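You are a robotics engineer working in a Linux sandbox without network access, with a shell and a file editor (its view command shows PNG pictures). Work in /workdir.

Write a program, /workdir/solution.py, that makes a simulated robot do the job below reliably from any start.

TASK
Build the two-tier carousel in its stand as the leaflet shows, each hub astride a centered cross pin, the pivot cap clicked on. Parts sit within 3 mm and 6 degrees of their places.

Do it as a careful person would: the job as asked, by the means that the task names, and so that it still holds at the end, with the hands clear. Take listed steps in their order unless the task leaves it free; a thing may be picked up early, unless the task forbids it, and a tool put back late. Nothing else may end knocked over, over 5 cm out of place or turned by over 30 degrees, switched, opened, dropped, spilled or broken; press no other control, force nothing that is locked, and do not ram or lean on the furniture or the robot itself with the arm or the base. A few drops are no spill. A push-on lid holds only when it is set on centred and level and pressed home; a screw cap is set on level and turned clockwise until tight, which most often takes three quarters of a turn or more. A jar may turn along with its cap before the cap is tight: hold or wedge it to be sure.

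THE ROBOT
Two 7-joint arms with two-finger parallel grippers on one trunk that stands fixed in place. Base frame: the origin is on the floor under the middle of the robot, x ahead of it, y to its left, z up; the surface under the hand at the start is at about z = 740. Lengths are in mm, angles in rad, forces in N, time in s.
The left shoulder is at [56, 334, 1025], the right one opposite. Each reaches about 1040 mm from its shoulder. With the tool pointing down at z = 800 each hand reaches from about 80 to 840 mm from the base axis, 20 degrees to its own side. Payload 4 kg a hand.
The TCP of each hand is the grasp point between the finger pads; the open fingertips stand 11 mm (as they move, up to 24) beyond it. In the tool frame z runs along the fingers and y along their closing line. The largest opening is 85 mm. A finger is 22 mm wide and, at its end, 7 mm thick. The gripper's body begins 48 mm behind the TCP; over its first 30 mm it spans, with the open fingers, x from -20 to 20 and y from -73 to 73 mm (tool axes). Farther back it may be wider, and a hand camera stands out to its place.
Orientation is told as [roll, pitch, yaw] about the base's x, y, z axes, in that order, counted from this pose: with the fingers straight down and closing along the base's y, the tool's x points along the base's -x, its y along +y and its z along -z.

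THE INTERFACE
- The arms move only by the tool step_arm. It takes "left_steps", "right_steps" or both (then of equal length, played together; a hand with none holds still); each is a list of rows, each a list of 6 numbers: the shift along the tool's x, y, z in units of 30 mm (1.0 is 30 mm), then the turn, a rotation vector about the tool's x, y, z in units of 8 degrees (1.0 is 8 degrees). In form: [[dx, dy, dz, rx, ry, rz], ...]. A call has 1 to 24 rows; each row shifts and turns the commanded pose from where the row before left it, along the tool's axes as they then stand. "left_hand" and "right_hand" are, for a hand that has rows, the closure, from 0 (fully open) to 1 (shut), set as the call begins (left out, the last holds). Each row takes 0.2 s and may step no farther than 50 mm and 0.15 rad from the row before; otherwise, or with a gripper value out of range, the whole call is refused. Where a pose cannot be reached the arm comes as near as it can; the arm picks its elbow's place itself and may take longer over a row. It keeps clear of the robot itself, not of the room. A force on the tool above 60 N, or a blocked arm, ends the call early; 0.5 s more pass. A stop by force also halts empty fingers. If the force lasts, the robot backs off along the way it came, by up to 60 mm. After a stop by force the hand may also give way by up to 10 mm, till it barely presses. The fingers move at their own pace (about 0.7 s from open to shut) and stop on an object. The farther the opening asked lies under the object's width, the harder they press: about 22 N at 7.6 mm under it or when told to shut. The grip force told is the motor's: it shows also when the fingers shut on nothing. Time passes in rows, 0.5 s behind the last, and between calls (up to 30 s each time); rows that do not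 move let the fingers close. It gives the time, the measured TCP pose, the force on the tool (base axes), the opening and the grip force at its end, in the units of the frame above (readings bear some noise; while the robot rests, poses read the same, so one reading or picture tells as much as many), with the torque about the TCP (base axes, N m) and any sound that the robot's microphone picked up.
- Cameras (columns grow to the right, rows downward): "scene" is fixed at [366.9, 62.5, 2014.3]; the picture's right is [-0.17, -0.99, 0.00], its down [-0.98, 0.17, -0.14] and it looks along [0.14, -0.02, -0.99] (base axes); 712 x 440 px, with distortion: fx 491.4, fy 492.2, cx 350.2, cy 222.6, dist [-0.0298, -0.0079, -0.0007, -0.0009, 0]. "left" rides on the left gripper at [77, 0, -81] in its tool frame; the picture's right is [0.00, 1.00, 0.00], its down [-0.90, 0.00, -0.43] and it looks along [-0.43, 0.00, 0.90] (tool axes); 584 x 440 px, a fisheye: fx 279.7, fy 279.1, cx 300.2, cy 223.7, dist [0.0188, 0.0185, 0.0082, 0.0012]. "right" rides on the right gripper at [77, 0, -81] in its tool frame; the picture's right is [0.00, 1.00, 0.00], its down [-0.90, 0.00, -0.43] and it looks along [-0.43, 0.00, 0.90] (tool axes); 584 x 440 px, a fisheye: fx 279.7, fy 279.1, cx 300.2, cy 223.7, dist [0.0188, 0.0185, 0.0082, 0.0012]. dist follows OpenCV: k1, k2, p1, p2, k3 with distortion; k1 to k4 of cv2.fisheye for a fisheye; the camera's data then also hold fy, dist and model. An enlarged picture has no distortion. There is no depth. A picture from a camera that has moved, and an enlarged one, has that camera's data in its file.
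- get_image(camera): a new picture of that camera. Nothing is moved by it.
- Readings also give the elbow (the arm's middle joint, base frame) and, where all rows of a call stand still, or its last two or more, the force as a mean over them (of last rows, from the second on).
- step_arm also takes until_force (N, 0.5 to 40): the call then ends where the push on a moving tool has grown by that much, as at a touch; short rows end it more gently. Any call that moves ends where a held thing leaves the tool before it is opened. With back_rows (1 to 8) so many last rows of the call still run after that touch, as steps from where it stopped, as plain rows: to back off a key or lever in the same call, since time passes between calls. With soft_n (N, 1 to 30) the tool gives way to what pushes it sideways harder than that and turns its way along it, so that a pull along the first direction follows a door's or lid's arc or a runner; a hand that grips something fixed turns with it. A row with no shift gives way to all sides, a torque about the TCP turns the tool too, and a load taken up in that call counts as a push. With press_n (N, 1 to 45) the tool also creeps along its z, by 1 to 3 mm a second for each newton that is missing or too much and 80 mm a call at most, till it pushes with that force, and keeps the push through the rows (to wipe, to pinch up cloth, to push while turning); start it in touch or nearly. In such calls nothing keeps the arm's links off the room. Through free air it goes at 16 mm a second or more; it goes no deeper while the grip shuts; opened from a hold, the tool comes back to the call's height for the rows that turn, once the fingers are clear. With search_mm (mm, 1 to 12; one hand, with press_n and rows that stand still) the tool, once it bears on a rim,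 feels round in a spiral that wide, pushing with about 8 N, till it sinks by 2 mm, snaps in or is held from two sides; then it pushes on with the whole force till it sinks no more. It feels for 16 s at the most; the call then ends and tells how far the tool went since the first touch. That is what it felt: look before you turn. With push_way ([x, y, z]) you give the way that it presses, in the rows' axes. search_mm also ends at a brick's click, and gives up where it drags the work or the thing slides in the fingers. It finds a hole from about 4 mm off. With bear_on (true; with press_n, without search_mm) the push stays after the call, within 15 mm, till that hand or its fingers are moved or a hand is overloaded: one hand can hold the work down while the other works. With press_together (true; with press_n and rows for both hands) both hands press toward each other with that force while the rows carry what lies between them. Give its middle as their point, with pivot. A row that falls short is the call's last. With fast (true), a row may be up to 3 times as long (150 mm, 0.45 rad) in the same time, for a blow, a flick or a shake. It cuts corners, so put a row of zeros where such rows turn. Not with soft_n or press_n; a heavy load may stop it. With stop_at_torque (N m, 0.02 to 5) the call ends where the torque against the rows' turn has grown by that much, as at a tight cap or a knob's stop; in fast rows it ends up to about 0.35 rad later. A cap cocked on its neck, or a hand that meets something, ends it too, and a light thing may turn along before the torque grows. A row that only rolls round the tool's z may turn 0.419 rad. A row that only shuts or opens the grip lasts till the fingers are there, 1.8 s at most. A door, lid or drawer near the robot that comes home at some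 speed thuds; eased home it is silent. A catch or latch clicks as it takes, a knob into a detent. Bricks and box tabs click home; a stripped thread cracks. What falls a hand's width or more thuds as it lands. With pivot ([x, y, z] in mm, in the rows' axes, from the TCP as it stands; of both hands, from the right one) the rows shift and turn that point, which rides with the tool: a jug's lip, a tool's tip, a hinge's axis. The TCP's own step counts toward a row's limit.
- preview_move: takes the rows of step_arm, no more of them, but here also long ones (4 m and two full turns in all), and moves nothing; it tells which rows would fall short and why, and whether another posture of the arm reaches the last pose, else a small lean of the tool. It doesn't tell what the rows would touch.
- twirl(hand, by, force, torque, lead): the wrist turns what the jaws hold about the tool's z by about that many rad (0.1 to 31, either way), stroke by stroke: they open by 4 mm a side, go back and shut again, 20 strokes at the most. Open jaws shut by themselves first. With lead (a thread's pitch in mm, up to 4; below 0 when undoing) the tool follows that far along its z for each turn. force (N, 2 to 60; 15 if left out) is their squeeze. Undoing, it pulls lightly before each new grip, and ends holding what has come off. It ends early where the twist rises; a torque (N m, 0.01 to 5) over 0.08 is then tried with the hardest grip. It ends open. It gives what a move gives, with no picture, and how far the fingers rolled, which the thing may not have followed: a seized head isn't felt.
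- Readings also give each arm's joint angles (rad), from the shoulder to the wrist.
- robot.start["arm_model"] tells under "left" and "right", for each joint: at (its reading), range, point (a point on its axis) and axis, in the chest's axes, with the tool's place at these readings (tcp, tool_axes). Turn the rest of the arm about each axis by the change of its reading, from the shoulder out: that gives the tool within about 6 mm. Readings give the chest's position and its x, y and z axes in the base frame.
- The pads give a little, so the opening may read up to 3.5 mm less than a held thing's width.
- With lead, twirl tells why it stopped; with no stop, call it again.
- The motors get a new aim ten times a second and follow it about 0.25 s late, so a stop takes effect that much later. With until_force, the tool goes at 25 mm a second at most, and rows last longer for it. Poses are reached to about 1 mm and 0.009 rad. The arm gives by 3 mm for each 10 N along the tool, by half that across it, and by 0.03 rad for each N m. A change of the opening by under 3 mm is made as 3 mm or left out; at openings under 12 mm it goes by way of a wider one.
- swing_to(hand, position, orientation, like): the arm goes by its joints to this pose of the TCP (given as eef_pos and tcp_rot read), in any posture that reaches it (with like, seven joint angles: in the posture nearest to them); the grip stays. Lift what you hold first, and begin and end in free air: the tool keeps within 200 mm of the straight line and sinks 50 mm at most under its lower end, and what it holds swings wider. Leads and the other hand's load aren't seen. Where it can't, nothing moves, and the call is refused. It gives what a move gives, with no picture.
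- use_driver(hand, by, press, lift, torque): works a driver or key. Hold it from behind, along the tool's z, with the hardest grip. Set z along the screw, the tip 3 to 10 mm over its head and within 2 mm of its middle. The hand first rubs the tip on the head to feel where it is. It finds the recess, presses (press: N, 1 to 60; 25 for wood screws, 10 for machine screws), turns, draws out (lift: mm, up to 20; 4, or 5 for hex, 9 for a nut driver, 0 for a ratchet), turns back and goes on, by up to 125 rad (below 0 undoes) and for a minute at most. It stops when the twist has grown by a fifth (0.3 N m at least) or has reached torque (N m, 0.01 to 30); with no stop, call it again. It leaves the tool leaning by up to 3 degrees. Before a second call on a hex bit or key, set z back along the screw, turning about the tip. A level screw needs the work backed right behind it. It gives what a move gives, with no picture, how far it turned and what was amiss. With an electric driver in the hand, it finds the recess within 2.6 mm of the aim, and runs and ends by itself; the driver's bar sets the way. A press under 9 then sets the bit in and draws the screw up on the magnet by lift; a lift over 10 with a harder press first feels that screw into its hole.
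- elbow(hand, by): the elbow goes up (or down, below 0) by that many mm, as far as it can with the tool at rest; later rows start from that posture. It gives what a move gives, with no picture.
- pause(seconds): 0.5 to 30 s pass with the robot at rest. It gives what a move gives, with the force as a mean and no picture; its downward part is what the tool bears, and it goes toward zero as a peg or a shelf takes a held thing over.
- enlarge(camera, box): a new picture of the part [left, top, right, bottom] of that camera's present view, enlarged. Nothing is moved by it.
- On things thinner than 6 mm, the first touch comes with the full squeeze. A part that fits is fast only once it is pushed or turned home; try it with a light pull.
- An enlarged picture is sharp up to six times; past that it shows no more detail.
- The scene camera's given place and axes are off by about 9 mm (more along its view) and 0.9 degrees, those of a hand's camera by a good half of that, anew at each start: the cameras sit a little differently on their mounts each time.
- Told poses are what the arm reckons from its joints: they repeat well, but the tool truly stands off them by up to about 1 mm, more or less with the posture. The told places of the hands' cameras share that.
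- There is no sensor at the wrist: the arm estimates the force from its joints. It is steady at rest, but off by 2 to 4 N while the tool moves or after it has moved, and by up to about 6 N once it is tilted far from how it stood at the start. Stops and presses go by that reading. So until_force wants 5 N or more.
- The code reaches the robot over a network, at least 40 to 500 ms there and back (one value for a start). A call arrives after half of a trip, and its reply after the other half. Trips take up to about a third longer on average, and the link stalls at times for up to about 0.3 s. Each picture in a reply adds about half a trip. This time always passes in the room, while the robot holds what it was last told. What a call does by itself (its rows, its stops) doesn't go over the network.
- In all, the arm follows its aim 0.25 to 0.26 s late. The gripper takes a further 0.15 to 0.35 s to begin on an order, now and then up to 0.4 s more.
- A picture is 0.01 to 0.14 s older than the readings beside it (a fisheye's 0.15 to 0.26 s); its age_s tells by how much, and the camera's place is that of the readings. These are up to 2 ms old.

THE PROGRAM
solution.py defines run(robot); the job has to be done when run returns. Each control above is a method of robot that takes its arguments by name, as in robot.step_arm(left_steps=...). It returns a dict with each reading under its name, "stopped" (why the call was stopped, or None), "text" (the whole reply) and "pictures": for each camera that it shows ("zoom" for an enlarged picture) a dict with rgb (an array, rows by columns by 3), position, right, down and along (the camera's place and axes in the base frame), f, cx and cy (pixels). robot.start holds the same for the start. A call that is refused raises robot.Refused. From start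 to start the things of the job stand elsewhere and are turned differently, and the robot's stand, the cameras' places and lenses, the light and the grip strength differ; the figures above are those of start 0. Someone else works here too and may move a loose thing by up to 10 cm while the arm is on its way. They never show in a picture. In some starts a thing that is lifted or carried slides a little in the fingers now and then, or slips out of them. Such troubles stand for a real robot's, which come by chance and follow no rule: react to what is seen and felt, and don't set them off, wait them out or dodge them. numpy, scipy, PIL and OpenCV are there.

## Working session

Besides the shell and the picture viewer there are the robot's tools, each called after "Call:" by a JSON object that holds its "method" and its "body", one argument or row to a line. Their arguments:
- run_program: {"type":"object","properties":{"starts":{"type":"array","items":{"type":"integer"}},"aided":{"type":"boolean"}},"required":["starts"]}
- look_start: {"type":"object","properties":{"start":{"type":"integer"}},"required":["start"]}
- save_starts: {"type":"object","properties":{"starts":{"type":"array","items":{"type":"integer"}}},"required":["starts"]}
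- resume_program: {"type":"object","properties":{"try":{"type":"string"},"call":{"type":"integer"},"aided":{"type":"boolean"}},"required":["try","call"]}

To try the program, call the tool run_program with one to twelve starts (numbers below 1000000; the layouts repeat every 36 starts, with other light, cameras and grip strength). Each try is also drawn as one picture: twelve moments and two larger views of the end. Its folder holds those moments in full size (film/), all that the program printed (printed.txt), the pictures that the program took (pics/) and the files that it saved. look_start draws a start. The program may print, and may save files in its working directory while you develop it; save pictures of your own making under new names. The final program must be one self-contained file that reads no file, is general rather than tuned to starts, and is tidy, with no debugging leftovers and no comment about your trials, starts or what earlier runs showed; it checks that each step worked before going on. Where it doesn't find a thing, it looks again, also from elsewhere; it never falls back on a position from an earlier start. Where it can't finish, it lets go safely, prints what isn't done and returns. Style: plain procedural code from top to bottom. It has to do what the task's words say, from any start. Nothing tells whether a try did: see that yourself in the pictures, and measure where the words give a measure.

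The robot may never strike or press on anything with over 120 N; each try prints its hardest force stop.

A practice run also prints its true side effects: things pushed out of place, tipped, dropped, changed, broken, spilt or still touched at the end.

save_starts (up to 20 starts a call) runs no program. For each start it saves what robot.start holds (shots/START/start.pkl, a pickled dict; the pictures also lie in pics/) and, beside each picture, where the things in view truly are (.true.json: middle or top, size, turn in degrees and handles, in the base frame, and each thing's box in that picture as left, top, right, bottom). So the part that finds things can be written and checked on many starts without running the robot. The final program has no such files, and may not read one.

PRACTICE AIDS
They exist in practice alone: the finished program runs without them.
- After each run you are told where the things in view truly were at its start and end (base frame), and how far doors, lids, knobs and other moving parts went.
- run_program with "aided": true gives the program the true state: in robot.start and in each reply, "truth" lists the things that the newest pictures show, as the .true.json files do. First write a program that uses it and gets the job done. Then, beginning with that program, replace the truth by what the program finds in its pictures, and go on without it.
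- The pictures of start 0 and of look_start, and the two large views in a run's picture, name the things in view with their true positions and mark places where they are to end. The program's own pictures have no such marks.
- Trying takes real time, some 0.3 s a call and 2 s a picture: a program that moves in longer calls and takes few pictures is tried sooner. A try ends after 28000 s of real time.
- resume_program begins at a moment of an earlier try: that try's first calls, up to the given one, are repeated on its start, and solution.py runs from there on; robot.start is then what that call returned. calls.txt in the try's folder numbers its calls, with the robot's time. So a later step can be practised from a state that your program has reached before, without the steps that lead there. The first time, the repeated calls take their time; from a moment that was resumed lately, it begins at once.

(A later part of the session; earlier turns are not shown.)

```bash
cd /workdir; cat src/d_find.py
```

```text
# ---------------------------------------------------------------- finding the parts

SEEN = 0.3


def overlook(hand, point, height=310.0):
    """A picture from above of what lies round a point."""
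    choices = [(turn(z=k * math.pi) @ way, math.exp(-2 * abs(tilt)))
               for k in range(2) for tilt in (0.0, 0.2, -0.2, 0.4, -0.4, 0.6, -0.6) for way in (turn(y=tilt), turn(x=tilt))]
    begin(hand, [[shift(*point) @ way @ lean(0) @ shift(z=-height)] for way, _ in choices], np.array([liking for _, liking in choices]))
    return look(hand, point, 300)


def level_grid(low, high, z, pitch):
    x, y = np.meshgrid(np.arange(low[0], high[0], pitch), np.arange(low[1], high[1], pitch))
    return np.dstack([x, y, np.full_like(x, z)])


def paleness(image):
    """0 on the wood, about 0.4 on the foam and about 1 on the parts, whatever the shadows."""
    blue = cv2.GaussianBlur(image[..., 2] - image[..., 0], (0, 0), 1.0)
    return np.clip((blue - np.percentile(blue, 10)) / 0.45, 0, 1.4)


def speckle(image):
    grey = image.mean(-1)
    grain = np.abs(grey - cv2.GaussianBlur(grey, (0, 0), 2.0))
    return cv2.medianBlur(np.clip(grain * 3000, 0, 255).astype(np.uint8), 9) * (paleness(image) < 0.75) / np.float32(255)


def mosaic(views, grid, layer):
    """A map of what a layer of the pictures shows at the grid's points, mostly as seen from straight above."""
    total, weights = np.zeros(grid.shape[:2], np.float32), np.full(grid.shape[:2], 1e-12, np.float32)
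    for view in views:
        pixels = project(view, grid)[0]
        weight = unit(camera_pose(view)[:3, 3] - grid)[..., 2] ** 40 * past_fingers(view, grid)
        total += weight * sample(layer(view["image"]), pixels)
        weights += weight
    return total / weights


def outlines(lying, views, low, high, count):
    """The poses, clearest first, at which the views show a pale patch as long and wide as these edge points."""
    pitch = 1.5
    lowest, highest = lying.min(0), lying.max(0)
    middle, half = (lowest + highest) / 2, (highest - lowest)[:2] / 2
    grid = level_grid(low, high, middle[2], pitch)
    pale = mosaic(views, grid, paleness)
    size = pale.shape[::-1]
    side = int(math.hypot(*size))
    depth = np.clip(half, 3, 7)
    beyond = 1 + 0.12 * (highest - lowest)[2] + 3
    angles = np.arange(0, math.pi, np.clip(0.7 * (half.min() + 2) / half.max(), 0.05, 0.2))
    scores = []
    for angle in angles:
        onto = cv2.getRotationMatrix2D((size[0] / 2, size[1] / 2), math.degrees(angle), 1)
        onto[:, 2] += (side - np.array(size)) / 2
        turned, steps = cv2.warpAffine(pale, onto, (side, side), borderMode=cv2.BORDER_REPLICATE), []
        for axis in (0, 1):
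            length = 2 * max(half[1 - axis] - 0.6 * half[axis], 0.4 * half[1 - axis], 1.5)
            strips = cv2.blur(turned, tuple(int(v / pitch) | 1 for v in np.roll([depth[axis], length], axis)))
            inner, outer = round((half[axis] - depth[axis] / 2 - 0.5) / pitch), round((half[axis] + beyond) / pitch)
            steps += [np.roll(strips, way * inner, 1 - axis) - np.roll(strips, way * outer, 1 - axis) for way in (1, -1)]
        scores.append(cv2.warpAffine(reduce(np.minimum, steps) / 2 + sum(steps) / 8, onto, size, flags=cv2.WARP_INVERSE_MAP))
    best, found = np.max(scores, 0), []
    for _ in range(count):
        row, column = np.unravel_index(best.argmax(), best.shape)
        if best[row, column] < 0.12:
            break
        angle = angles[np.argmax([score[row, column] for score in scores])]
        found.append(shift(*grid[row, column, :2]) @ turn(z=angle) @ shift(*-middle[:2]))
        best[np.all(np.abs(carry(inv(found[-1]), grid) - middle)[..., :2] < half + 12, -1)] = 0
    return found


def past_fingers(view, points):
    pixels = project(view, points)[0]
    return in_picture(view, pixels) & (pixels[..., 1] - view["centre"][1] < 0.17 * view["f"])


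def sightings(kinds, resting, floor, views, low, high, count):
    """Up to count parts, of these like-sized kinds, that rest so (a pose at x = y = 0) between low and high and are not yet known.

    Each is told as its pose and its support for each of the kinds. The last view is the present one: what it shows is enlarged.
    """
    lying = carry(resting, MODELS[kinds[0]]["runs"].reshape(-1, 3))
    lying = lying[lying[:, 2] > floor - 1]
    found = []
    for place in outlines(lying, views, low, high, count + 12):
        middle = shift(*carry(place, (lying.min(0) + lying.max(0)) / 2))
        if len(found) == count or any(distance(MODELS[kind_of(name)], pose, middle[:3, 3]) < 6 for name, pose in parts.items()):
            continue
        near = sorted(views, key=lambda view: norm(project(view, middle[:3, 3])[0] - 292))
        near = [dict(view, floor=floor) for view in near[:2]]
        fits, closer = {}, {}
        for kind in kinds:
            square = resting[2, 2] > 0.99 and kind in ("socket", "hub", "tray")
            spread, tried = [4, 4, 0.7, 0.005, 0.005, 0.15 if square else 0.02 if kind == "pole" else 0.05], []
            for spin in np.arange(0, QUARTER, 0.27) if square else (0,) if resting[2, 2] > 0.99 else (0, math.pi):
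                guess = middle @ turn(z=spin) @ inv(middle) @ place @ resting
                point, radius = focus(kind, guess)
                key = spin if kind == "pole" else 0
                if key not in closer:
                    in_view = kind != "tray" and past_fingers(views[-1], point)
                    closer[key] = [look(views[-1]["hand"], point, radius + 10, floor)] if in_view else near
                tried.append((*fit(kind, guess, closer[key][:1], spread, middle), key))
            pose, _, key = max(tried, key=lambda result: result[1])
            fits[kind] = fit(kind, pose, closer[key], np.multiply(spread, 0.5), middle)
        if max(support for _, support in fits.values()) > SEEN:
            found.append(fits)
    return found


def calibrate(hand, spot):
    """Finds how a camera sits on its mount, from the speckles of the foam round a spot as several poses show them."""
    stops = [(0, 0, -95, 0, 0, 0.9), (0, 0, -95, 0, 0, 0), (0, 0, -95, 0, 0, -0.9), (0, 0, -200, 0, 0, -0.9), (0, 0, -200, 0, 0, 0.9),
             (-30, 50, -135, 0, 0, 0), (30, -50, -135, 0, 0, 0), (0, 0, -120, 0, 0.4, 0), (0, 0, -120, 0, -0.3, 0)]
    outward = spot - arms[hand]["points"][1]
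    above = [shift(*spot) @ turn(z=math.atan2(outward[1], outward[0])) @ lean(tilt) @ turn(z=math.pi) for tilt in (0.1, 0.3, 0.5)]
    ways, views = [[pose @ nudge(stop) for stop in stops] for pose in above], []
    for pose in ways[begin(hand, ways, np.array([1, 0.8, 0.6]))]:
        move(hand, pose, 45)
        views.append(look(hand, spot, 0.5 * norm(pose[:3, 3] - spot) + 40))
    grid, sift, marks = level_grid(spot - 100, spot + 100, FOAM_Z, 0.4), cv2.SIFT_create(1500, contrastThreshold=0.02), []
    for view in views:
        grey = np.exp(sample(view["image"], project(view, grid)[0])).mean(-1)
        keys, codes = sift.detectAndCompute(np.clip(grey * 100 / np.median(grey), 0, 255).astype(np.uint8), None)
        points = grid[0, 0] + 0.4 * np.array([(*key.pt, 0) for key in keys])
        marks.append((points, project(view, points)[0], codes))
    pairs = []
    for i, j in combinations(range(len(views)), 2):
        found = cv2.BFMatcher().knnMatch(marks[i][2], marks[j][2], k=2)
        same = np.array([(a.queryIdx, a.trainIdx) for a, b in found if a.distance < 0.7 * b.distance], int).reshape(-1, 2)
        if len(same) >= 15:
            apart = marks[i][0][same[:, 0]] - marks[j][0][same[:, 1]]
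            same = same[norm(apart - np.median(apart, 0), axis=1) < 4]
        if len(same) >= 15:
            same = same[::max(1, len(same) // 80)]
            pairs.append((views[i], marks[i][1][same[:, 0]], views[j], marks[j][1][same[:, 1]]))
    if len(pairs) < 12:
        raise Trouble("the %s camera saw too little of the foam" % hand)

    def on_foam(view, pixels, z):
        camera = camera_pose(view)
        rays = np.c_[(pixels - view["centre"]) / view["f"], np.ones(len(pixels))] @ camera[:3, :3].T
        return (camera[:2, 3] + rays[:, :2] * (z - camera[2, 3]) / rays[:, 2:]).ravel()

    def mismatch(x):
        mount_error[hand] = x[:6]
        z = FOAM_Z + x[6]
        return np.concatenate([on_foam(a, in_a, z) - on_foam(b, in_b, z) for a, in_a, b, in_b in pairs] + [np.full(50, 0.3 * x[6])])

    mount_error[hand] = least_squares(mismatch, np.zeros(7), loss="soft_l1", f_scale=0.3, x_scale=[1, 1, 1] + [0.005] * 3 + [1]).x[:6]


TABLE_LOW, TABLE_HIGH = (170, -760), (900, 660)
SURVEY = {"left": ((400, 330), (720, 140), (720, 400)), "right": ((400, -130), (400, -480), (720, -480), (720, -150))}
LYING = turn(x=QUARTER)
STOCK = {"tray": (2, shift(z=TABLE_Z), TABLE_Z), "socket": (1, shift(z=SOCKET_Z), SOCKET_Z - 20),
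         "pole": (1, shift(z=781.5) @ LYING, FOAM_Z), "partition": (8, shift(z=771), FOAM_Z),
         "hub": (2, shift(z=FOAM_Z), FOAM_Z), "collar": (2, shift(z=FOAM_Z), FOAM_Z),
         "pin": (2, shift(z=775) @ LYING, FOAM_Z), "cap": (1, shift(z=FOAM_Z), FOAM_Z)}


def survey():
    """Looks the table over, calibrates both cameras on the foam mats and notes where the parts are."""
    views = []
    for hand, side in (("left", 1), ("right", -1)):
        park(other_hand(hand))
        own = [overlook(hand, np.array([x, y, FOAM_Z])) for x, y in SURVEY[hand]]
        grid = level_grid(TABLE_LOW, TABLE_HIGH, FOAM_Z, 3)
        foam = cv2.blur(mosaic(own, grid, speckle), (31, 61)) * (side * grid[..., 1] > 0)
        spot = grid[foam > 0.75 * foam.max()].mean(0)
        furniture[1:] = [(LEAFLET, shift(spot[0] + 85, 0, TABLE_Z) @ turn(y=0.47))]
        calibrate(hand, spot)
        views += own + [overlook(hand, spot, 280)]
    for kind, (count, resting, floor) in STOCK.items():
        if kind == "hub":
            discs = sightings(("hub", "collar"), resting, floor, views, TABLE_LOW, TABLE_HIGH, 4)
            discs.sort(key=lambda fits: fits["collar"][1] - fits["hub"][1])
        found = discs[:2] if kind == "hub" else discs[2:] if kind == "collar" else \
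            sightings((kind,), resting, floor, views, TABLE_LOW, TABLE_HIGH, count)
        poses = sorted((fits[kind][0] for fits in found), key=lambda pose: pose[0, 3] if kind == "pin" else -pose[1, 3])
        for number, pose in enumerate(poses, 1):
            parts[kind if count == 1 else "%s %d" % (kind, number)] = pose
    across = math.atan2(parts["pole"][0, 2], -parts["pole"][1, 2])
    for name in ("hub 1", "hub 2"):
        parts[name] = parts[name] @ turn(z=QUARTER * round((across - heading(parts[name])) / QUARTER))
```

```bash
cd /workdir; cat src/e_handle.py; cat dev/r_b.py dev/log.py dev/show.sh
```

```text
# ---------------------------------------------------------------- handling the parts

LEAN = math.radians(42)
WIDTHS = dict(pole=19.0, pin=6.0, hub=30.0, tray=62.0, partition=5.0, collar=32.0, cap=27.0)
ALONG_PIN = np.array([[0, 1, 0, 0], [0, 0, 1, 0], [1, 0, 0, 0], [0, 0, 0, 1.0]])
HOVER = 55.0
LET_GO = dict(pole=0.0, pin=21.5, hub=0.0, tray=0.0, partition=1.0, collar=0.5, cap=0.0)


def jaw_room(kind):
    return WIDTHS[kind] + (16 if kind in ("partition", "pin") else 20)


def spins(count):
    return [turn(z=2 * math.pi * k / count) for k in range(count)]


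def grasps(kind):
    """The tool poses, in the part's frame, by which it can be held, each with a liking for it."""
    def pinch(x, z, tilt=LEAN):
        return shift(x, 0, z) @ lean(tilt) @ shift(-11 * np.sign(tilt), 0, -fingertip(WIDTHS[kind]))

    if kind == "pole":
        return [(turn(z=roll - QUARTER) @ pinch(-3.6, 95, tilt), 0.2 + 2 * abs(roll))
                for roll in (0, 0.25, -0.25, 0.4, -0.4) for tilt in (0.785, 0.68)]
    if kind == "pin":
        return [(end @ turn(z=roll) @ ALONG_PIN @ pinch(-7, -8.5), 1 - abs(roll))
                for end in (np.eye(4), turn(y=math.pi)) for roll in (0, 0.2, -0.2, 0.35, -0.35)]
    if kind == "partition":
        return [(spin @ pinch(x - 5 * np.sign(tilt), 5, tilt), (1 - abs(x) / 100) * (1 - 0.3 * abs(tilt)))
                for spin in spins(2) for x in (0, 25, -25) for tilt in (0, 0.25, -0.25, 0.5, -0.5, 0.72, -0.72)]
    count, x, z = dict(hub=(4, -0.2, 18.0), tray=(4, -1.3, 6.5), collar=(24, 0, 5.2), cap=(24, 0, 2.7))[kind]
    return [(spin @ pinch(x, z), 1.0) for spin in spins(count)]


def site(name):
    """Where a part belongs: the part that takes it, its possible poses on that, and its gates, which are the distances from
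    there at which it has to enter something."""
    kind, number = kind_of(name), int((name.split() + [1])[1]) - 1
    hole = HOLES[number // 4 if kind == "partition" else number]
    if kind == "pole":
        return "socket", spins(4), [FOOT]
    if kind == "pin":
        rolls = (0, 0.35, -0.35, 0.7, -0.7)
        return "pole", [shift(z=hole) @ spin @ turn(x=roll) @ inv(ALONG_PIN) @ end for spin in spins(2) for roll in rolls
                        for end in (np.eye(4), turn(y=math.pi))], [PIN_HALF + POLE_R]
    if kind == "partition":
        slot = turn(z=(0, 2, 1, 3)[number % 4] * QUARTER) @ shift(SLOT_R, 0, TRAY_FLOOR + 25)
        return "tray %d" % (number // 4 + 1), [slot @ spin for spin in spins(2)], [TRAY_TOP - TRAY_FLOOR]
    if kind == "tray":
        hub = inv(parts["pole"]) @ parts["hub %d" % (number + 1)]
        seat = shift(*carry(hub, (0, 0, HUB_FLANGE))) @ turn(z=heading(hub))
        return "pole", [seat @ spin for spin in spins(4)], [POLE_TOP - seat[2, 3], HUB_TOP - HUB_FLANGE]
    hub = hole + 3 - HUB_SLOT
    height, count = dict(hub=(hub, 2), collar=(hub + HUB_FLANGE + TRAY_FLOOR + 50, 24), cap=(POLE_TOP - CAP_BORE, 24))[kind]
    return "pole", [shift(z=height) @ spin for spin in spins(count)], [POLE_TOP - height] + [HUB_SLOT] * (kind == "hub")


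def outward(kind, seat, in_hand):
    """The direction in which a held part comes away from its seat."""
    return seat[:3, 2] * (np.sign(inv(in_hand)[2, 3]) if kind == "pin" else 1)


def withdrawn(kind, seat, in_hand, back):
    """The tool's pose while the part that it holds is still that far from its seat."""
    return shift(*back * outward(kind, seat, in_hand)) @ seat @ inv(in_hand)


def placing_way(kind, seat, in_hand, gates):
    way = [withdrawn(kind, seat, in_hand, back) for back in np.linspace(gates[0] + 22, LET_GO[kind], 2 + int(gates[0] / 70))]
    return way + [way[-1] @ shift(z=-50)]


def choose(name):
    """The hand and the grasp that best serve both for taking a part and for fitting it, and the posture above the part."""
    kind, (base, seats, gates) = kind_of(name), site(name)
    options, best = grasps(kind), (0, None, None, None)
    for hand in HANDS:
        ways = [[shift(z=HOVER) @ parts[name] @ grasp, parts[name] @ grasp] for grasp, _ in options]
        q, ease = postures(hand, ways, jaw_room(kind), (name,), floor_under(name))
        ease *= [liking for _, liking in options]
        able = [k for k in np.argsort(-ease)[:max(3, 90 // len(seats))] if ease[k] > 0]
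        if able:
            ways = [placing_way(kind, parts[base] @ seat, inv(options[k][0]), gates) for k in able for seat in seats]
            both = ease[able] * postures(hand, ways, jaw_room(kind), (name,))[1].reshape(len(able), -1).max(1)
            both *= 1.0 if (hand == "left") == (parts[name][1, 3] > 0) else 0.6
            if both.max() > best[0]:
                k = able[both.argmax()]
                best = (both.max(), hand, options[k][0], q[k])
    if not best[0]:
        raise Trouble("neither hand can take the %s to its place" % name)
    return best[1:]


def floor_under(name):
    return STOCK[kind_of(name)][2]


def refit(kind, guess, views, spread, basis, others):
    """A fit near the guess, or one farther off where that is clearly better."""
    near = fit(kind, guess, views, spread, basis, others)
    far = fit(kind, guess, views, np.multiply(spread, 4), basis, others)
    if far[1] > near[1] + 0.03:
        far = fit(kind, far[0], views, spread, basis, others)
    return far if far[1] > near[1] + 0.07 else near


def riders(name):
    return [rider for other, base in fitted.items() if base == name for rider in [other] + riders(other)]


def measure(name, views, spread, basis=None):
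    """Refits a part to the views, and tells whether it was seen there. What sits on the part moves with it."""
    others = [(kind_of(other), pose) for other, pose in parts.items()
              if other != name and distance(MODELS[kind_of(other)], pose, carry(views[0]["tool"], (40, 0, -20))) < 150]
    pose, support = refit(kind_of(name), parts[name], views, spread, basis, others)
    if support > SEEN:
        change = pose @ inv(parts[name])
        for moved in [name] + riders(name):
            parts[moved] = change @ parts[moved]
    return support > SEEN


def measure_load(hand, view):
    """Refits the held part in the hand, and tells whether it was seen there."""
    name, in_hand = held[hand]
    kind = kind_of(name)
    others = [(kind_of(other), inv(view["tool"]) @ parts[other]) for other in ("pole", "socket") if other in parts]
    pads = shift(z=fingertip(WIDTHS[kind]) - 10) @ turn(y=math.atan2(in_hand[0, 2], in_hand[2, 2]))
    spread = [0.6, 0.3, 1.5, 0.004, 0.015, 0.03 if kind == "pole" else 0.004]
    pose, support = refit(kind, in_hand, [dict(view, tool=np.eye(4), floor=-1000, load=[])], spread, pads, others)
    if support > SEEN:
        held[hand] = (name, pose)
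    return support > SEEN


def stereo(hand, point, radius, floor=0.0, orbit=False):
    """Two pictures of a point, from left and right of where the tool is; in an orbit the tool turns round the point."""
    middle, views = aim[hand], []
    for side in (1, -1):
        move(hand, shift(*point) @ turn(z=0.17 * side) @ shift(*-point) @ middle if orbit else middle @ shift(y=30 * side))
        views.append(look(hand, point, radius, floor))
    return views


def take(hand, name, grasp):
    """Shuts the fingers, which are round the part."""
    width = WIDTHS[kind_of(name)]
    offset = gap(tool(hand), parts[name] @ grasp)
    grip(hand, max(0.0, width - 10))
    if not -4.5 < now[hand + "_width"] - width < 1.5:
        raise Trouble("the fingers missed the %s" % name)
    opening[hand] = width
    held[hand] = (name, shift(offset[0], 0, offset[2]) @ inv(grasp))
    del parts[name]


def release(hand):
    name, in_hand = held.pop(hand)
    parts[name] = tool(hand) @ in_hand
    grip(hand, jaw_room(kind_of(name)))


def fetch(name):
    """Picks a part up, and returns the hand that holds it."""
    kind = kind_of(name)
    hand, grasp, posture = choose(name)
    park(other_hand(hand))
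    if abs(opening[hand] - jaw_room(kind)) > 1:
        grip(hand, jaw_room(kind))
    travel(hand, shift(z=HOVER) @ parts[name] @ grasp, posture)
    point, radius = focus(kind, parts[name])
    tilt = 0.02 if kind in ("partition", "pole") else 0.003
    if not measure(name, stereo(hand, point, radius, floor_under(name)), [2, 2, 0.7, tilt, tilt, 0.025], shift(*point)):
        raise Trouble("the %s is not where it was" % name)
    move(hand, shift(z=HOVER - 10) @ parts[name] @ grasp)
    if move(hand, shift(z=3) @ parts[name] @ grasp, 5, until_force=8):
        raise Trouble("the fingers met something at the %s" % name)
    settle(hand, parts[name] @ grasp)
    if not measure(name, [look(hand, point, radius, floor_under(name))], [0.5, 0.5, 0.4, 0.003, 0.003, 0.005], shift(*point)):
        raise Trouble("the %s is not between the fingers" % name)
    take(hand, name, grasp)
    if move(hand, shift(z=25) @ aim[hand], 4, until_force=15) or move(hand, shift(z=HOVER) @ aim[hand], 15):
        raise Trouble("the %s did not come up freely" % name)
    return hand


PLAY = dict(socket=[2, 2, 0.7, 0.003, 0.003, 0.02], pole=[1.2, 1.2, 0.4, 0.005, 0.005, 0.01], tray=[1.5, 1.5, 1, 0.012, 0.012, 0.02])
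TRIES = [(0, 0, 0), (0, 0, 1), (0, 0, -1), (0.8, 0, 0), (-0.8, 0, 0), (0, 0.8, 0), (0, -0.8, 0), (0, 0, 2), (0, 0, -2)]


def seat_of(name):
    base, seats, _ = site(name)
    return parts[base] @ seats[chosen[name]]


def target(hand, back):
    """The tool's pose while its load is still that far from its seat."""
    name, in_hand = held[hand]
    return withdrawn(kind_of(name), seat_of(name), in_hand, back)


def still_out(hand):
    """How far the held part is from its seat."""
    name, in_hand = held[hand]
    ends = [(-55, 0, 0), (55, 0, 0)] if kind_of(name) == "partition" else [(0, 0, 0)]
    return max((carry(tool(hand) @ in_hand, ends) - carry(seat_of(name), ends)) @ outward(kind_of(name), seat_of(name), in_hand))


def sight(hand, twice=False):
    """Looks at the held part and at what takes it, and refits both."""
    name, in_hand = held[hand]
    kind, (base, _, gates) = kind_of(name), site(name)
    threaded = base == "pole" and kind != "pin" and still_out(hand) < gates[0] - 40
    height, radius = dict(pole=(0, 75), partition=(-10, 120), tray=(25, 65)).get(kind, (0, 55))
    point = carry(tool(hand) @ in_hand, (0, 0, height))
    views = stereo(hand, point, radius, orbit=threaded) if twice else [look(hand, point, radius)]
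    if not measure_load(hand, views[-1]):
        raise Trouble("the %s is not seen in the hand" % name)
    if kind != "tray" or threaded:
        views = [dict(view, load=[(kind, view["tool"] @ held[hand][1])]) for view in views]
        if not measure(base, views, np.multiply(PLAY[kind_of(base)], 1 if twice else 0.35)) and twice:
            raise Trouble("the %s is not where it was" % base)


def enter(hand, gate):
    """Feeds the held part through a gate; where it catches, it backs off, looks again and tries a little aside."""
    name = held[hand][0]
    for x, y, spin in TRIES:
        aside = nudge((x, y, 0, 0, 0, spin * dict(pole=0.05, partition=0.004).get(kind_of(name), 0.02)))
        in_hand = held[hand][1]
        settle(hand, target(hand, gate + 2.5) @ in_hand @ aside @ inv(in_hand))
        move(hand, target(hand, max(gate - 5.5, 0)) @ in_hand @ aside @ inv(in_hand), 1.2, until_force=7)
        sight(hand)
        if still_out(hand) < gate - 3.5:
            held[hand] = (name, held[hand][1] @ inv(aside))
            return
        move(hand, shift(*7 * outward(kind_of(name), seat_of(name), in_hand)) @ aim[hand], 4)
        sight(hand)
    raise Trouble("the %s does not go in" % name)


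def mount(hand):
    """Takes the held part to its place, lines it up by sight, feeds it in and lets it go."""
    name, in_hand = held[hand]
    kind, (base, seats, gates) = kind_of(name), site(name)
    chosen[name] = begin(hand, [placing_way(kind, parts[base] @ seat, in_hand, gates) for seat in seats])
    sight(hand, twice=kind != "tray")
    move(hand, target(hand, gates[0] + 12))
    for gate in gates:
        if gate < gates[0]:
            if move(hand, target(hand, gate + 9), 5, until_force=10):
                raise Trouble("the %s sticks on the pole" % name)
            sight(hand, twice=kind == "tray")
            move(hand, target(hand, gate + 8))
        enter(hand, gate)
    if still_out(hand) > LET_GO[kind] + 10:
        move(hand, target(hand, LET_GO[kind] + 6), 5, until_force=10)
    move(hand, target(hand, LET_GO[kind]), 1.5, until_force=7)
    sight(hand)
    if still_out(hand) > LET_GO[kind] + 2.5:
        raise Trouble("the %s does not go home" % name)
    release(hand)
    fitted[name] = base
    if kind == "pin":
        centre_pin(hand, name, in_hand)
        return inspect(hand, name)
    move(hand, aim[hand] @ shift(z=-50))
    return inspect(hand, name)


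def inspect(hand, name):
    """Measures a part that has been let go against what takes it, and returns how it sits: its shift and turn from its seat."""
    base, middle = site(name)[0], aim[hand]
    views = stereo(hand, *focus(kind_of(name), parts[name]))
    move(hand, middle)
    measure(base, views, PLAY[kind_of(base)])
    if not measure(name, views, [1, 1, 1, 0.012, 0.012, 0.015]):
        raise Trouble("the %s is not seen in its place" % name)
    return gap(seat_of(name), parts[name])


def centre_pin(hand, name, in_hand):
    """Takes a pin that is part way in anew by its end, and pushes it on till it is centred."""
    home = withdrawn("pin", seat_of(name), in_hand, LET_GO["pin"])
    grasp = inv(seat_of(name)) @ home
    for _ in range(3):
        move(hand, parts[name] @ grasp @ shift(z=-45))
        if abs(inspect(hand, name)[2]) < 1.2:
            return
        move(hand, parts[name] @ grasp @ shift(z=-6), 10)
        settle(hand, parts[name] @ grasp)
        take(hand, name, grasp)
        del fitted[name]
        sight(hand)
        settle(hand, target(hand, still_out(hand)))
        move(hand, target(hand, 0), 2, until_force=8)
        release(hand)
        fitted[name] = "pole"
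    raise Trouble("the %s cannot be centred" % name)


def connect(robot):
    now.update(robot.start)
    session.update({"robot": robot, "at rest": True, "lenses": robot.start["pictures"]})
    for hand in HANDS:
        learn_arm(hand, robot.start)
        aim[hand], opening[hand], mount_error[hand] = tool(hand), 85.0, np.zeros(6)
ORDER = ["pole", "pin 1", "hub 1", "tray 1", "partition 1", "partition 2", "partition 3", "partition 4", "collar 1",
         "pin 2", "hub 2", "tray 2", "partition 5", "partition 6", "partition 7", "partition 8", "collar 2", "cap"]
def run(robot):
    connect(robot)
    survey()
    for name in ORDER:
        tag = name.replace(" ", "")
        try:
            say("=====", name)
            h = fetch(name); snapshot(tag + "_held")
            say("RESULT", name, mount(h) * [1, 1, 1, 57.3, 57.3, 57.3]); snapshot(tag)
        except Trouble as e:
            say("TROUBLE", e); snapshot("trouble"); print(name, e)
            return
import pickle as _pickle, time as _time
np.set_printoptions(suppress=True, precision=2, linewidth=170)
_LOG = open("log.txt", "a")
_DEV = dict(n=0, views=0, fits=0)
def say(*a):
    print(*a, file=_LOG, flush=True)
def desc(T):
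    return f"{np.round(T[:3,3],2)} rpy {np.round(Rotation.from_matrix(T[:3,:3]).as_euler('xyz',degrees=True),2)}"
_call = call
def call(control, **a):
    try: r = _call(control, **a)
    except session["robot"].Refused as e:
        say("  REFUSED", control, e); _DEV["n"] += 1; raise
    _DEV["n"] += 1
    if control == "swing_to" and np.abs(joints(a["hand"]) - a["like"]).max() > 0.3: say("  POSTURE DIFFERS", np.array(a["like"]))
    h = a.get("hand") or a.get("camera") or ("left" if "left_steps" in a else "right" if "right_steps" in a else _DEV.get("h", "right")); _DEV["h"] = h
    o = {k: v for k, v in a.items() if k not in ("hand", "camera", "position", "orientation", "like", h + "_steps", "seconds")}
    if control == "pause": say(f"  #{_DEV['n']} pause miss", gap(aim[h], tool(h)) * [1,1,1,57.3,57.3,57.3], "F", now[h+'_force'])
    elif control != "enlarge":
        say(f"  #{_DEV['n']} t{now['time']:.0f} {control[:5]} {h[0]} n{len(a.get(h + '_steps', []))} {o or ''} p{now[h+'_eef_pos']} F{now[h+'_force']} M{now[h+'_moment']} w{now[h+'_width']} q{np.round(joints(h),2)}", r or "", now.get("sound", "") or "")
        if r or "ound" in now["text"] or "lick" in now["text"] or "hud" in now["text"] or "search_mm" in a: say("     text:", " | ".join(l for l in now["text"].splitlines() if not l.startswith(("left_", "right_", "chest", "time"))))
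    return r
def pack(v):
    return dict(v, image=cv2.imencode(".png", np.round(np.exp(v["image"]) - 12).astype(np.uint8))[1])
_look = look
def look(*a, **k):
    v = _look(*a, **k); v["id"] = _DEV["n"]
    _pickle.dump(pack(v), open(f"v{v['id']:04d}.pkl", "wb"))
    return v
def snapshot(tag):
    _pickle.dump(dict(n=_DEV["n"], parts=parts, held=held, fitted=fitted, chosen=chosen, aim=aim, opening=opening, arms=arms, furniture=furniture, mount_error=mount_error,
                      session={k: v for k, v in session.items() if k != "robot"}), open(f"s_{tag}.pkl", "wb"))
    say("SNAPSHOT", tag, "call", _DEV["n"])
def restore(robot, path):
    s = _pickle.load(open(path, "rb")); _DEV["n"] = s["n"]; now.update(robot.start); session.update(s["session"], robot=robot)
    fitted.update(s.get("fitted", {})); chosen.update(s.get("chosen", {}))
    for k in ("parts", "held", "aim", "opening", "arms", "mount_error"): globals()[k].update(s[k])
    furniture[:] = s["furniture"]
_fit = refit
def refit(kind, guess, views, spread, basis=None, others=()):
    t = _time.time(); pose, support = _fit(kind, guess, views, spread, basis, others)
    if _DEV.get("fitlog", True):
        _DEV["fits"] += 1; ids = [v.get("id") for v in views]; inhand = np.allclose(views[0]["tool"], np.eye(4))
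        b = guess if basis is None else basis
        say(f"   fit{_DEV['fits']} {kind}{' INHAND' if inhand else ''} v{ids} s={support:.2f} d={np.round(gap(b, pose @ inv(guess) @ b) * [1,1,1,57.3,57.3,57.3], 2)} {desc(pose)} {_time.time()-t:.1f}s")
        _pickle.dump(dict(kind=kind, guess=guess, pose=pose, ids=ids, spread=spread, basis=basis, others=others, inhand=inhand, support=support, floor=views[0]["floor"], mount=dict(mount_error)), open(f"f{_DEV['fits']:04d}.pkl", "wb"))
    return pose, support
_survey = survey
def survey():
    _DEV["fitlog"] = False; t = _time.time(); _survey(); _DEV["fitlog"] = True
    say("survey took", round(_time.time() - t), "mount", {h: np.round(m * [1,1,1,57.3,57.3,57.3], 2) for h, m in mount_error.items()})
    for n, p in parts.items(): say("   ", n, desc(p))
    snapshot("survey")
#!/bin/bash
# show.sh RUN FROM [TO]: log lines without joints/moments
sed -n "/$2/,/${3:-NEVER}/p" /workdir/runs/$1/log.txt | sed -E 's/ q\[[^]]*\]//; s/ M\[[^]]*\]//; s/ [0-9.]+s$//; s/\{.until_force.: /uf/; s/ +/ /g; s/\{.(right|left)_hand.: ([0-9.]{1,4})[0-9]*\}/g\2/' | sed -E "s/ stopped in row ([0-9]+) .*as much as was asked.*/ TOUCH\1/" | grep -v -e " pause " -e "text: .*joints allow a turn[^|]*|  *stopped in row.*" -e "text: .*TOUCH" | cut -c1-190
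```

```bash
cd /workdir; dev/show.sh 015_start2 "===== pin 2" | head -90
```

```text
===== pin 2
 #557 t784 step_ r n1 g0.74 p[377.6, -130.4, 968.2] F[-0.1, -2.1, 0.9] w22.1 
 #558 t788 swing r n0 p[583.3, -562.2, 846.8] F[-3.5, -3.2, 0.9] w22.1 
 #559 t789 step_ r n2 p[553.6, -558.4, 847.0] F[-3.6, -2.4, -0.5] w22.1 
 #562 t791 step_ r n3 p[613.1, -564.1, 846.9] F[-2.4, -3.5, 0.4] w22.1 
 fit111 pin v[561, 564] s=0.65 d=[ 0.23 0.49 0.19 0.01 -0. 0.03] [ 585.3 -546.09 775.19] rpy [ 89.99 0. 174.84]
 #565 t794 step_ r n2 p[583.8, -561.4, 837.5] F[-3.0, -1.9, 0.4] w22.1 
 #566 t796 step_ r n9 uf8} p[584.0, -561.3, 794.4] F[-2.8, -2.3, -0.5] w22.1 
 #567 t797 step_ r n1 p[584.2, -561.1, 792.4] F[-2.8, -3.0, 1.7] w22.1 
 fit112 pin v[569] s=0.68 d=[ 0.15 -0.1 -0.2 0.01 -0. -0.02] [ 585.46 -546.19 774.99] rpy [ 89.99 -0. 174.82]
 #570 t800 step_ r n1 g1.0 p[584.2, -561.1, 792.4] F[-3.0, -3.0, 1.7] w6.1 
 #571 t802 step_ r n7 uf15} p[583.7, -561.6, 817.6] F[-2.2, -3.1, -0.4] w6.1 
 #572 t804 step_ r n4 p[584.1, -561.4, 872.3] F[-4.3, -2.6, -1.7] w6.1 
SNAPSHOT pin2_held call 572
 #573 t809 swing r n0 p[321.1, -161.9, 996.1] F[-3.5, -4.8, 1.8] w6.1 
 #574 t810 step_ r n2 p[304.2, -147.7, 1015.8] F[-4.5, -3.9, -1.1] w6.1 
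 #577 t813 step_ r n3 p[338.5, -176.9, 976.5] F[-4.0, -3.9, -0.3] w6.1 
 fit113 pin INHAND v[579] s=0.57 d=[ 0. -0.16 -0.01 -0.04 0.07 -0.01] [ 0.56 -0.16 22.94] rpy [-47.93 0.02 89.96]
 fit114 pole v[576, 579] s=0.53 d=[ 0.18 -0.38 0. 0.09 0.02 0. ] [365.04 -94.87 795.7 ] rpy [-0.06 0.01 49.62]
 #580 t815 step_ r n2 p[328.7, -155.0, 996.3] F[-3.8, -2.9, 1.1] w6.1 
 #581 t816 step_ r n1 p[334.6, -147.4, 996.3] F[-4.4, -4.2, 0.5] w6.1 
 #583 t820 step_ r n7 uf7} p[338.1, -142.8, 996.7] F[-7.6, -6.6, 1.0] w6.1 
 fit115 pin INHAND v[585] s=0.63 d=[-0.01 -0.04 0.06 -0.01 -0.03 -0. ] [ 0.5 -0.2 22.97] rpy [-47.96 0.02 89.95]
 fit116 pole v[585] s=0.29 d=[ 0.1 -0.81 -0. 0.09 0.01 -0. ] [365.72 -95.32 795.7 ] rpy [ 0.03 0.03 49.62]
 #586 t822 step_ r n2 p[335.5, -146.6, 996.4] F[-4.4, -2.4, -0.7] w6.1 
 fit117 pin INHAND v[588] s=0.64 d=[ 0.01 -0. 0.04 -0. 0.04 -0. ] [ 0.49 -0.21 23.01] rpy [-47.92 0.02 89.95]
 fit118 pole v[588] s=0.31 d=[ 0.02 -0.03 0. 0. 0. 0. ] [365.07 -94.88 795.71] rpy [-0.06 0.02 49.62]
 #589 t825 step_ r n1 p[334.4, -147.2, 996.4] F[-3.1, -2.7, 0.8] w6.1 
 #591 t828 step_ r n7 uf7} p[336.6, -143.9, 996.0] F[-6.0, -5.5, 2.2] w6.1 TOUCH7
 fit119 pin INHAND v[593] s=0.67 d=[ 0. 0. 0.05 -0. -0.03 0. ] [ 0.44 -0.2 23.05] rpy [-47.94 0.03 89.95]
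 fit120 pole v[593] s=0.23 d=[ 0.01 -0.03 -0. 0. 0. -0. ] [365.09 -94.89 795.71] rpy [-0.05 0.02 49.62]
 #594 t831 step_ r n2 p[332.6, -149.2, 996.0] F[-2.9, -3.5, -0.5] w6.1 
 fit121 pin INHAND v[596] s=0.65 d=[ 0. 0. 0.04 -0. 0.01 0. ] [ 0.42 -0.2 23.08] rpy [-47.93 0.03 89.95]
 fit122 pole v[596] s=0.28 d=[ 0.02 -0.07 0. 0.01 0. 0. ] [365.13 -94.91 795.71] rpy [-0.05 0.02 49.63]
 #597 t833 step_ r n1 p[334.1, -146.6, 996.0] F[-2.9, -4.2, 1.5] w6.1 
 #599 t835 step_ r n1 p[334.6, -147.9, 996.9] F[-3.6, -3.4, -0.1] w6.1 
 #601 t839 step_ r n7 uf7} p[336.9, -143.9, 996.9] F[-7.5, -5.2, 1.6] w6.1 TOUCH7
 fit123 pin INHAND v[603] s=0.65 d=[ 0.01 0.01 0.03 -0. -0.02 0. ] [ 0.4 -0.19 23.1 ] rpy [-47.96 0.03 89.95]
 fit124 pole v[603] s=0.21 d=[ 0.02 -0.05 0. 0.01 0. 0. ] [365.12 -94.9 795.71] rpy [-0.05 0.02 49.62]
 #604 t841 step_ r n2 p[332.9, -148.5, 996.9] F[-5.0, -3.0, -0.5] w6.1 
 fit125 pin INHAND v[606] s=0.65 d=[ 0.02 0.01 0.02 -0. -0. 0. ] [ 0.4 -0.19 23.13] rpy [-47.96 0.03 89.94]
 fit126 pole v[606] s=0.28 d=[ 0.02 -0.06 0. 0.01 0. 0. ] [365.12 -94.9 795.71] rpy [-0.05 0.02 49.62]
 #607 t844 step_ r n1 p[334.5, -146.0, 996.9] F[-5.1, -4.7, 1.8] w6.1 
 #609 t846 step_ r n1 p[334.3, -147.4, 997.9] F[-4.8, -4.4, 1.8] w6.1 
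 #611 t849 step_ r n7 uf7} p[337.7, -142.8, 997.6] F[-6.4, -7.9, 1.7] w6.1 
 fit127 pin INHAND v[613] s=0.63 d=[-0.02 -0.01 0.04 -0. -0.02 -0. ] [ 0.35 -0.2 23.14] rpy [-47.98 0.03 89.94]
 fit128 pole v[613] s=0.25 d=[ 0.02 -0.07 -0. 0.01 0. 0. ] [365.13 -94.91 795.71] rpy [-0.05 0.02 49.62]
 #614 t852 step_ r n2 p[335.6, -145.7, 997.1] F[-4.3, -3.3, 0.8] w6.1 
 fit129 pin INHAND v[616] s=0.61 d=[ 0. -0. -0. -0.01 -0.04 -0. ] [ 0.35 -0.19 23.14] rpy [-48.03 0.04 89.93]
 fit130 pole v[616] s=0.29 d=[ 0.02 -0.08 0. 0.01 0. 0. ] [365.14 -94.91 795.71] rpy [-0.04 0.02 49.62]
 #617 t854 step_ r n1 p[335.3, -147.2, 995.8] F[-3.1, -2.6, -0.3] w6.1 
 #619 t856 step_ r n1 p[334.5, -147.9, 995.7] F[-2.7, -3.7, 0.0] w6.1 
 #621 t859 step_ r n7 uf7} p[337.3, -144.7, 995.8] F[-7.1, -5.4, 1.1] w6.1 TOUCH7
 fit131 pin INHAND v[623] s=0.63 d=[ 0.05 0.01 0.01 -0. 0.06 0. ] [ 0.38 -0.18 23.18] rpy [-47.97 0.04 89.93]
 fit132 pole v[623] s=0.28 d=[ 0.01 0.01 -0. -0. 0. -0. ] [365.07 -94.87 795.7 ] rpy [-0.06 0.02 49.62]
 #624 t862 step_ r n2 p[333.3, -149.5, 996.3] F[-3.4, -3.2, 2.3] w6.1 
 fit133 pin INHAND v[626] s=0.63 d=[-0.02 -0. 0.02 -0. 0.05 -0. ] [ 0.37 -0.18 23.19] rpy [-47.92 0.05 89.93]
 fit134 pole v[626] s=0.26 d=[ 0.01 0.07 -0. -0.02 0. -0. ] [365.02 -94.83 795.71] rpy [-0.07 0.02 49.62]
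 #627 t864 step_ r n1 p[334.6, -146.9, 997.0] F[-5.0, -5.7, 1.5] w6.1 
 #629 t868 step_ r n7 uf7} p[339.0, -142.7, 997.5] F[-8.6, -8.8, 1.4] w6.1 
 fit135 pin INHAND v[631] s=0.64 d=[ 0. -0.01 -0. -0. -0.04 -0. ] [ 0.37 -0.19 23.19] rpy [-47.96 0.05 89.93]
 fit136 pole v[631] s=0.34 d=[ 0.01 -0.06 0. 0.01 0. 0. ] [365.13 -94.91 795.71] rpy [-0.05 0.02 49.62]
 #632 t870 step_ r n2 uf10} p[344.9, -135.5, 997.2] F[-8.1, -7.8, 3.3] w6.1 
 #633 t872 step_ r n5 uf7} p[348.9, -130.4, 996.7] F[-6.7, -7.4, 1.7] w6.1 
 fit137 pin INHAND v[635] s=0.60 d=[-0.39 -0.04 0.63 -0.01 0.3 -0. ] [ 0.22 -0.24 23.91] rpy [-47.67 0.05 89.92]
 fit138 pole v[635] s=0.25 d=[ 0.27 -1.54 0.03 0.21 0.04 -0. ] [366.48 -95.7 795.74] rpy [ 0.16 0.06 49.62]
 #636 t876 step_ r n1 g0.74 p[348.6, -130.4, 996.5] F[-5.4, -2.2, 2.9] w22.1 
 #637 t877 step_ r n3 p[333.1, -182.2, 1021.5] F[-4.9, -3.3, -0.8] w22.1 
 #638 t878 step_ r n2 p[315.6, -167.8, 1040.7] F[-4.0, -3.3, 2.7] w22.1 
 #641 t881 step_ r n3 p[350.4, -197.3, 1001.4] F[-4.4, -3.4, 1.4] w22.1 
 #644 t883 step_ r n2 p[333.4, -182.1, 1021.5] F[-5.3, -3.1, 0.6] w22.1 
 fit139 pole v[640, 643] s=0.54 d=[-0.04 0.25 0.01 -0.02 -0.02 -0. ] [364.91 -94.78 795.72] rpy [-0.07 -0. 49.62]
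 fit140 pin v[640, 643] s=0.16 d=[ 0.25 0.02 0. 0.01 0.06 -0. ] [ 349.72 -110.96 983.08] rpy [ 90.53 -40.23 139.83]
TROUBLE the pin 2 is not seen in its place
SNAPSHOT trouble call 644
```

```bash
cd /workdir; grep -h RESULT runs/015_*/log.txt; cat dev/env.py dev/fits.py
```

```text
RESULT pole [-0.05  0.95  1.1  -0.3  -0.12 -0.  ]
RESULT pin 1 [ 0.19 -0.12 -0.18 -0.01 -0.05  0.05]
RESULT pole [-0.07 -0.47  0.7  -0.08 -0.11  0.23]
RESULT pin 1 [ 0.37 -0.07  0.6   0.23 -0.06  0.21]
RESULT hub 1 [-0.06 -0.19 -0.48  0.09  0.   -0.05]
RESULT tray 1 [-0.53  0.36 -0.55 -0.38 -0.15 -0.01]
RESULT partition 1 [-0.97  0.14  1.2  -0.27  0.02 -0.15]
RESULT partition 2 [-0.93  0.07  0.47  0.16  0.45  0.03]
RESULT partition 3 [ 1.01  0.03 -2.59 -0.06  0.64 -0.51]
RESULT partition 4 [ 0.73 -0.19  0.62  0.45  0.23 -0.19]
RESULT collar 1 [-0.16  0.26 -0.42 -0.71 -0.75  0.06]
RESULT pole [-0.1  -0.5   0.4  -0.3   0.09  0.16]
RESULT pin 1 [-0.06 -0.6  -0.45  0.13  0.44  0.13]
RESULT hub 1 [ 0.19  0.02 -0.64 -0.4  -0.11 -0.28]
RESULT tray 1 [ 0.33 -0.34  0.54 -0.14  0.02 -0.06]
import glob,pickle,time,sys,json
for _f in sorted(glob.glob('/workdir/src/*.py')): exec(compile(open(_f).read(),_f,'exec'))
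np.set_printoptions(suppress=True,precision=2,linewidth=170)
def desc(T): return f"{np.round(T[:3,3],2)} rpy {np.round(Rotation.from_matrix(T[:3,:3]).as_euler('xyz',degrees=True),2)}"
def sheet(ims,cols,out='/workdir/dev/m.png'):
    ims=list(ims); h=max(i.shape[0] for i in ims); w=max(i.shape[1] for i in ims)
    ims=[np.pad(i,((0,h-i.shape[0]),(0,w-i.shape[1]),(0,0))) for i in ims]
    while len(ims)%cols: ims.append(ims[0]*0)
    cv2.imwrite(out,np.vstack([np.hstack(ims[i:i+cols]) for i in range(0,len(ims),cols)]))
def picture(v):
    return np.clip((np.exp(v['image'])-12)*(150/np.percentile(np.exp(v['image']),70)),0,255).astype(np.uint8)[...,::-1].copy()
def overlay(things,v,size=None,text=''):
    im=picture(v)
    for (kind,pose,others),col in zip(things,[(0,0,255),(0,255,0),(255,0,0),(0,255,255)]*9):
        runs=visible_edges(kind,pose,v,others)
        for run in project(v,runs)[0]:
            for p in run[1::4]: cv2.circle(im,tuple(int(round(c*8)) for c in p),9,col,-1,cv2.LINE_AA,3)
    im=im[::-1,::-1].copy()
    im=cv2.resize(im,(size,size),interpolation=cv2.INTER_AREA) if size else im
    cv2.putText(im,text,(3,12),0,0.42,(0,255,255),1)
    return im
def offline(n=0):
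    s=pickle.load(open(f'/workdir/shots/{n}/start.pkl','rb')); now.update(s)
    for h in HANDS: learn_arm(h,s); opening[h]=85; mount_error[h]=np.zeros(6)
    return s
def loadview(f):
    v=pickle.load(open(f,'rb')); v.setdefault('load',[]); v['image']=np.log(cv2.imdecode(v['image'],cv2.IMREAD_COLOR).astype(np.float32)+12); return v
def loadviews(run): return [loadview(f) for f in sorted(glob.glob(f'/workdir/runs/{run}/v0*.pkl'))]
def loadstate(f):
    s=pickle.load(open(f,'rb')); session.update(s['session'])
    for k in ("parts", "held", "aim", "opening", "arms", "mount_error"): globals()[k].clear(); globals()[k].update(s[k])
    furniture[:]=s['furniture']; fitted.clear(); fitted.update(s.get('fitted',{})); chosen.update(s.get('chosen',{}))
def loadfit(run,n,also=()):
    f=pickle.load(open(f'/workdir/runs/{run}/f{n:04d}.pkl','rb')); mount_error.update(f['mount'])
    vs=[dict(loadview(f'/workdir/runs/{run}/v{i:04d}.pkl'),floor=f['floor']) for i in f['ids']]
    if f['inhand']: vs=[dict(v,tool=np.eye(4),load=[]) for v in vs]
    f['views']=vs; return f
import re
def state(run,tag):
    loadstate(f'/workdir/runs/{run}/s_{tag}.pkl'); n=pickle.load(open(f'/workdir/runs/{run}/s_{tag}.pkl','rb'))['n']
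    for l in open(f'/workdir/runs/{run}/log.txt'):
        m=re.match(r'\s+#(\d+) t\d+ \S+ (\w) .*q\[([^\]]*)\]',l)
        if m and int(m[1])<=n:
            h={'r':'right','l':'left'}[m[2]]; now[h+'_joint angles']=np.array(m[3].split(),float)
    for h in HANDS:
        now[h+'_eef_pos']=aim[h][:3,3]; now[h+'_tcp_rot']=Rotation.from_matrix((aim[h]@lean(0))[:3,:3]).as_euler('xyz')
"""fits.py run size n1 n2 ... : overlays of the logged fits (n.k = only view k)"""
exec(open('/workdir/dev/env.py').read())
run,size=sys.argv[1],int(sys.argv[2]); ims=[]
for a in sys.argv[3:]:
    if a[0]=='v': ims.append(overlay([],loadview(f'/workdir/runs/{run}/v{int(a[1:]):04d}.pkl'),size,a)); continue
    n,_,k=a.partition('.'); f=loadfit(run,int(n))
    for v in (f['views'] if not k else [f['views'][int(k)]]): ims.append(overlay([(f['kind'],f['pose'],f['others'])],v,size,f"fit{n} {f['kind']} v{v['id']} {f['support']:.2f}"))
sheet(ims,min(len(ims),max(1,1760//size)))
```

```bash
cd /workdir; python3 dev/fits.py 015_start2 580 fit114 2>&1 | tail -1; python3 dev/fits.py 015_start2 580 114 139 116 138
```

```text
ValueError: invalid literal for int() with base 10: 'fit114'
```

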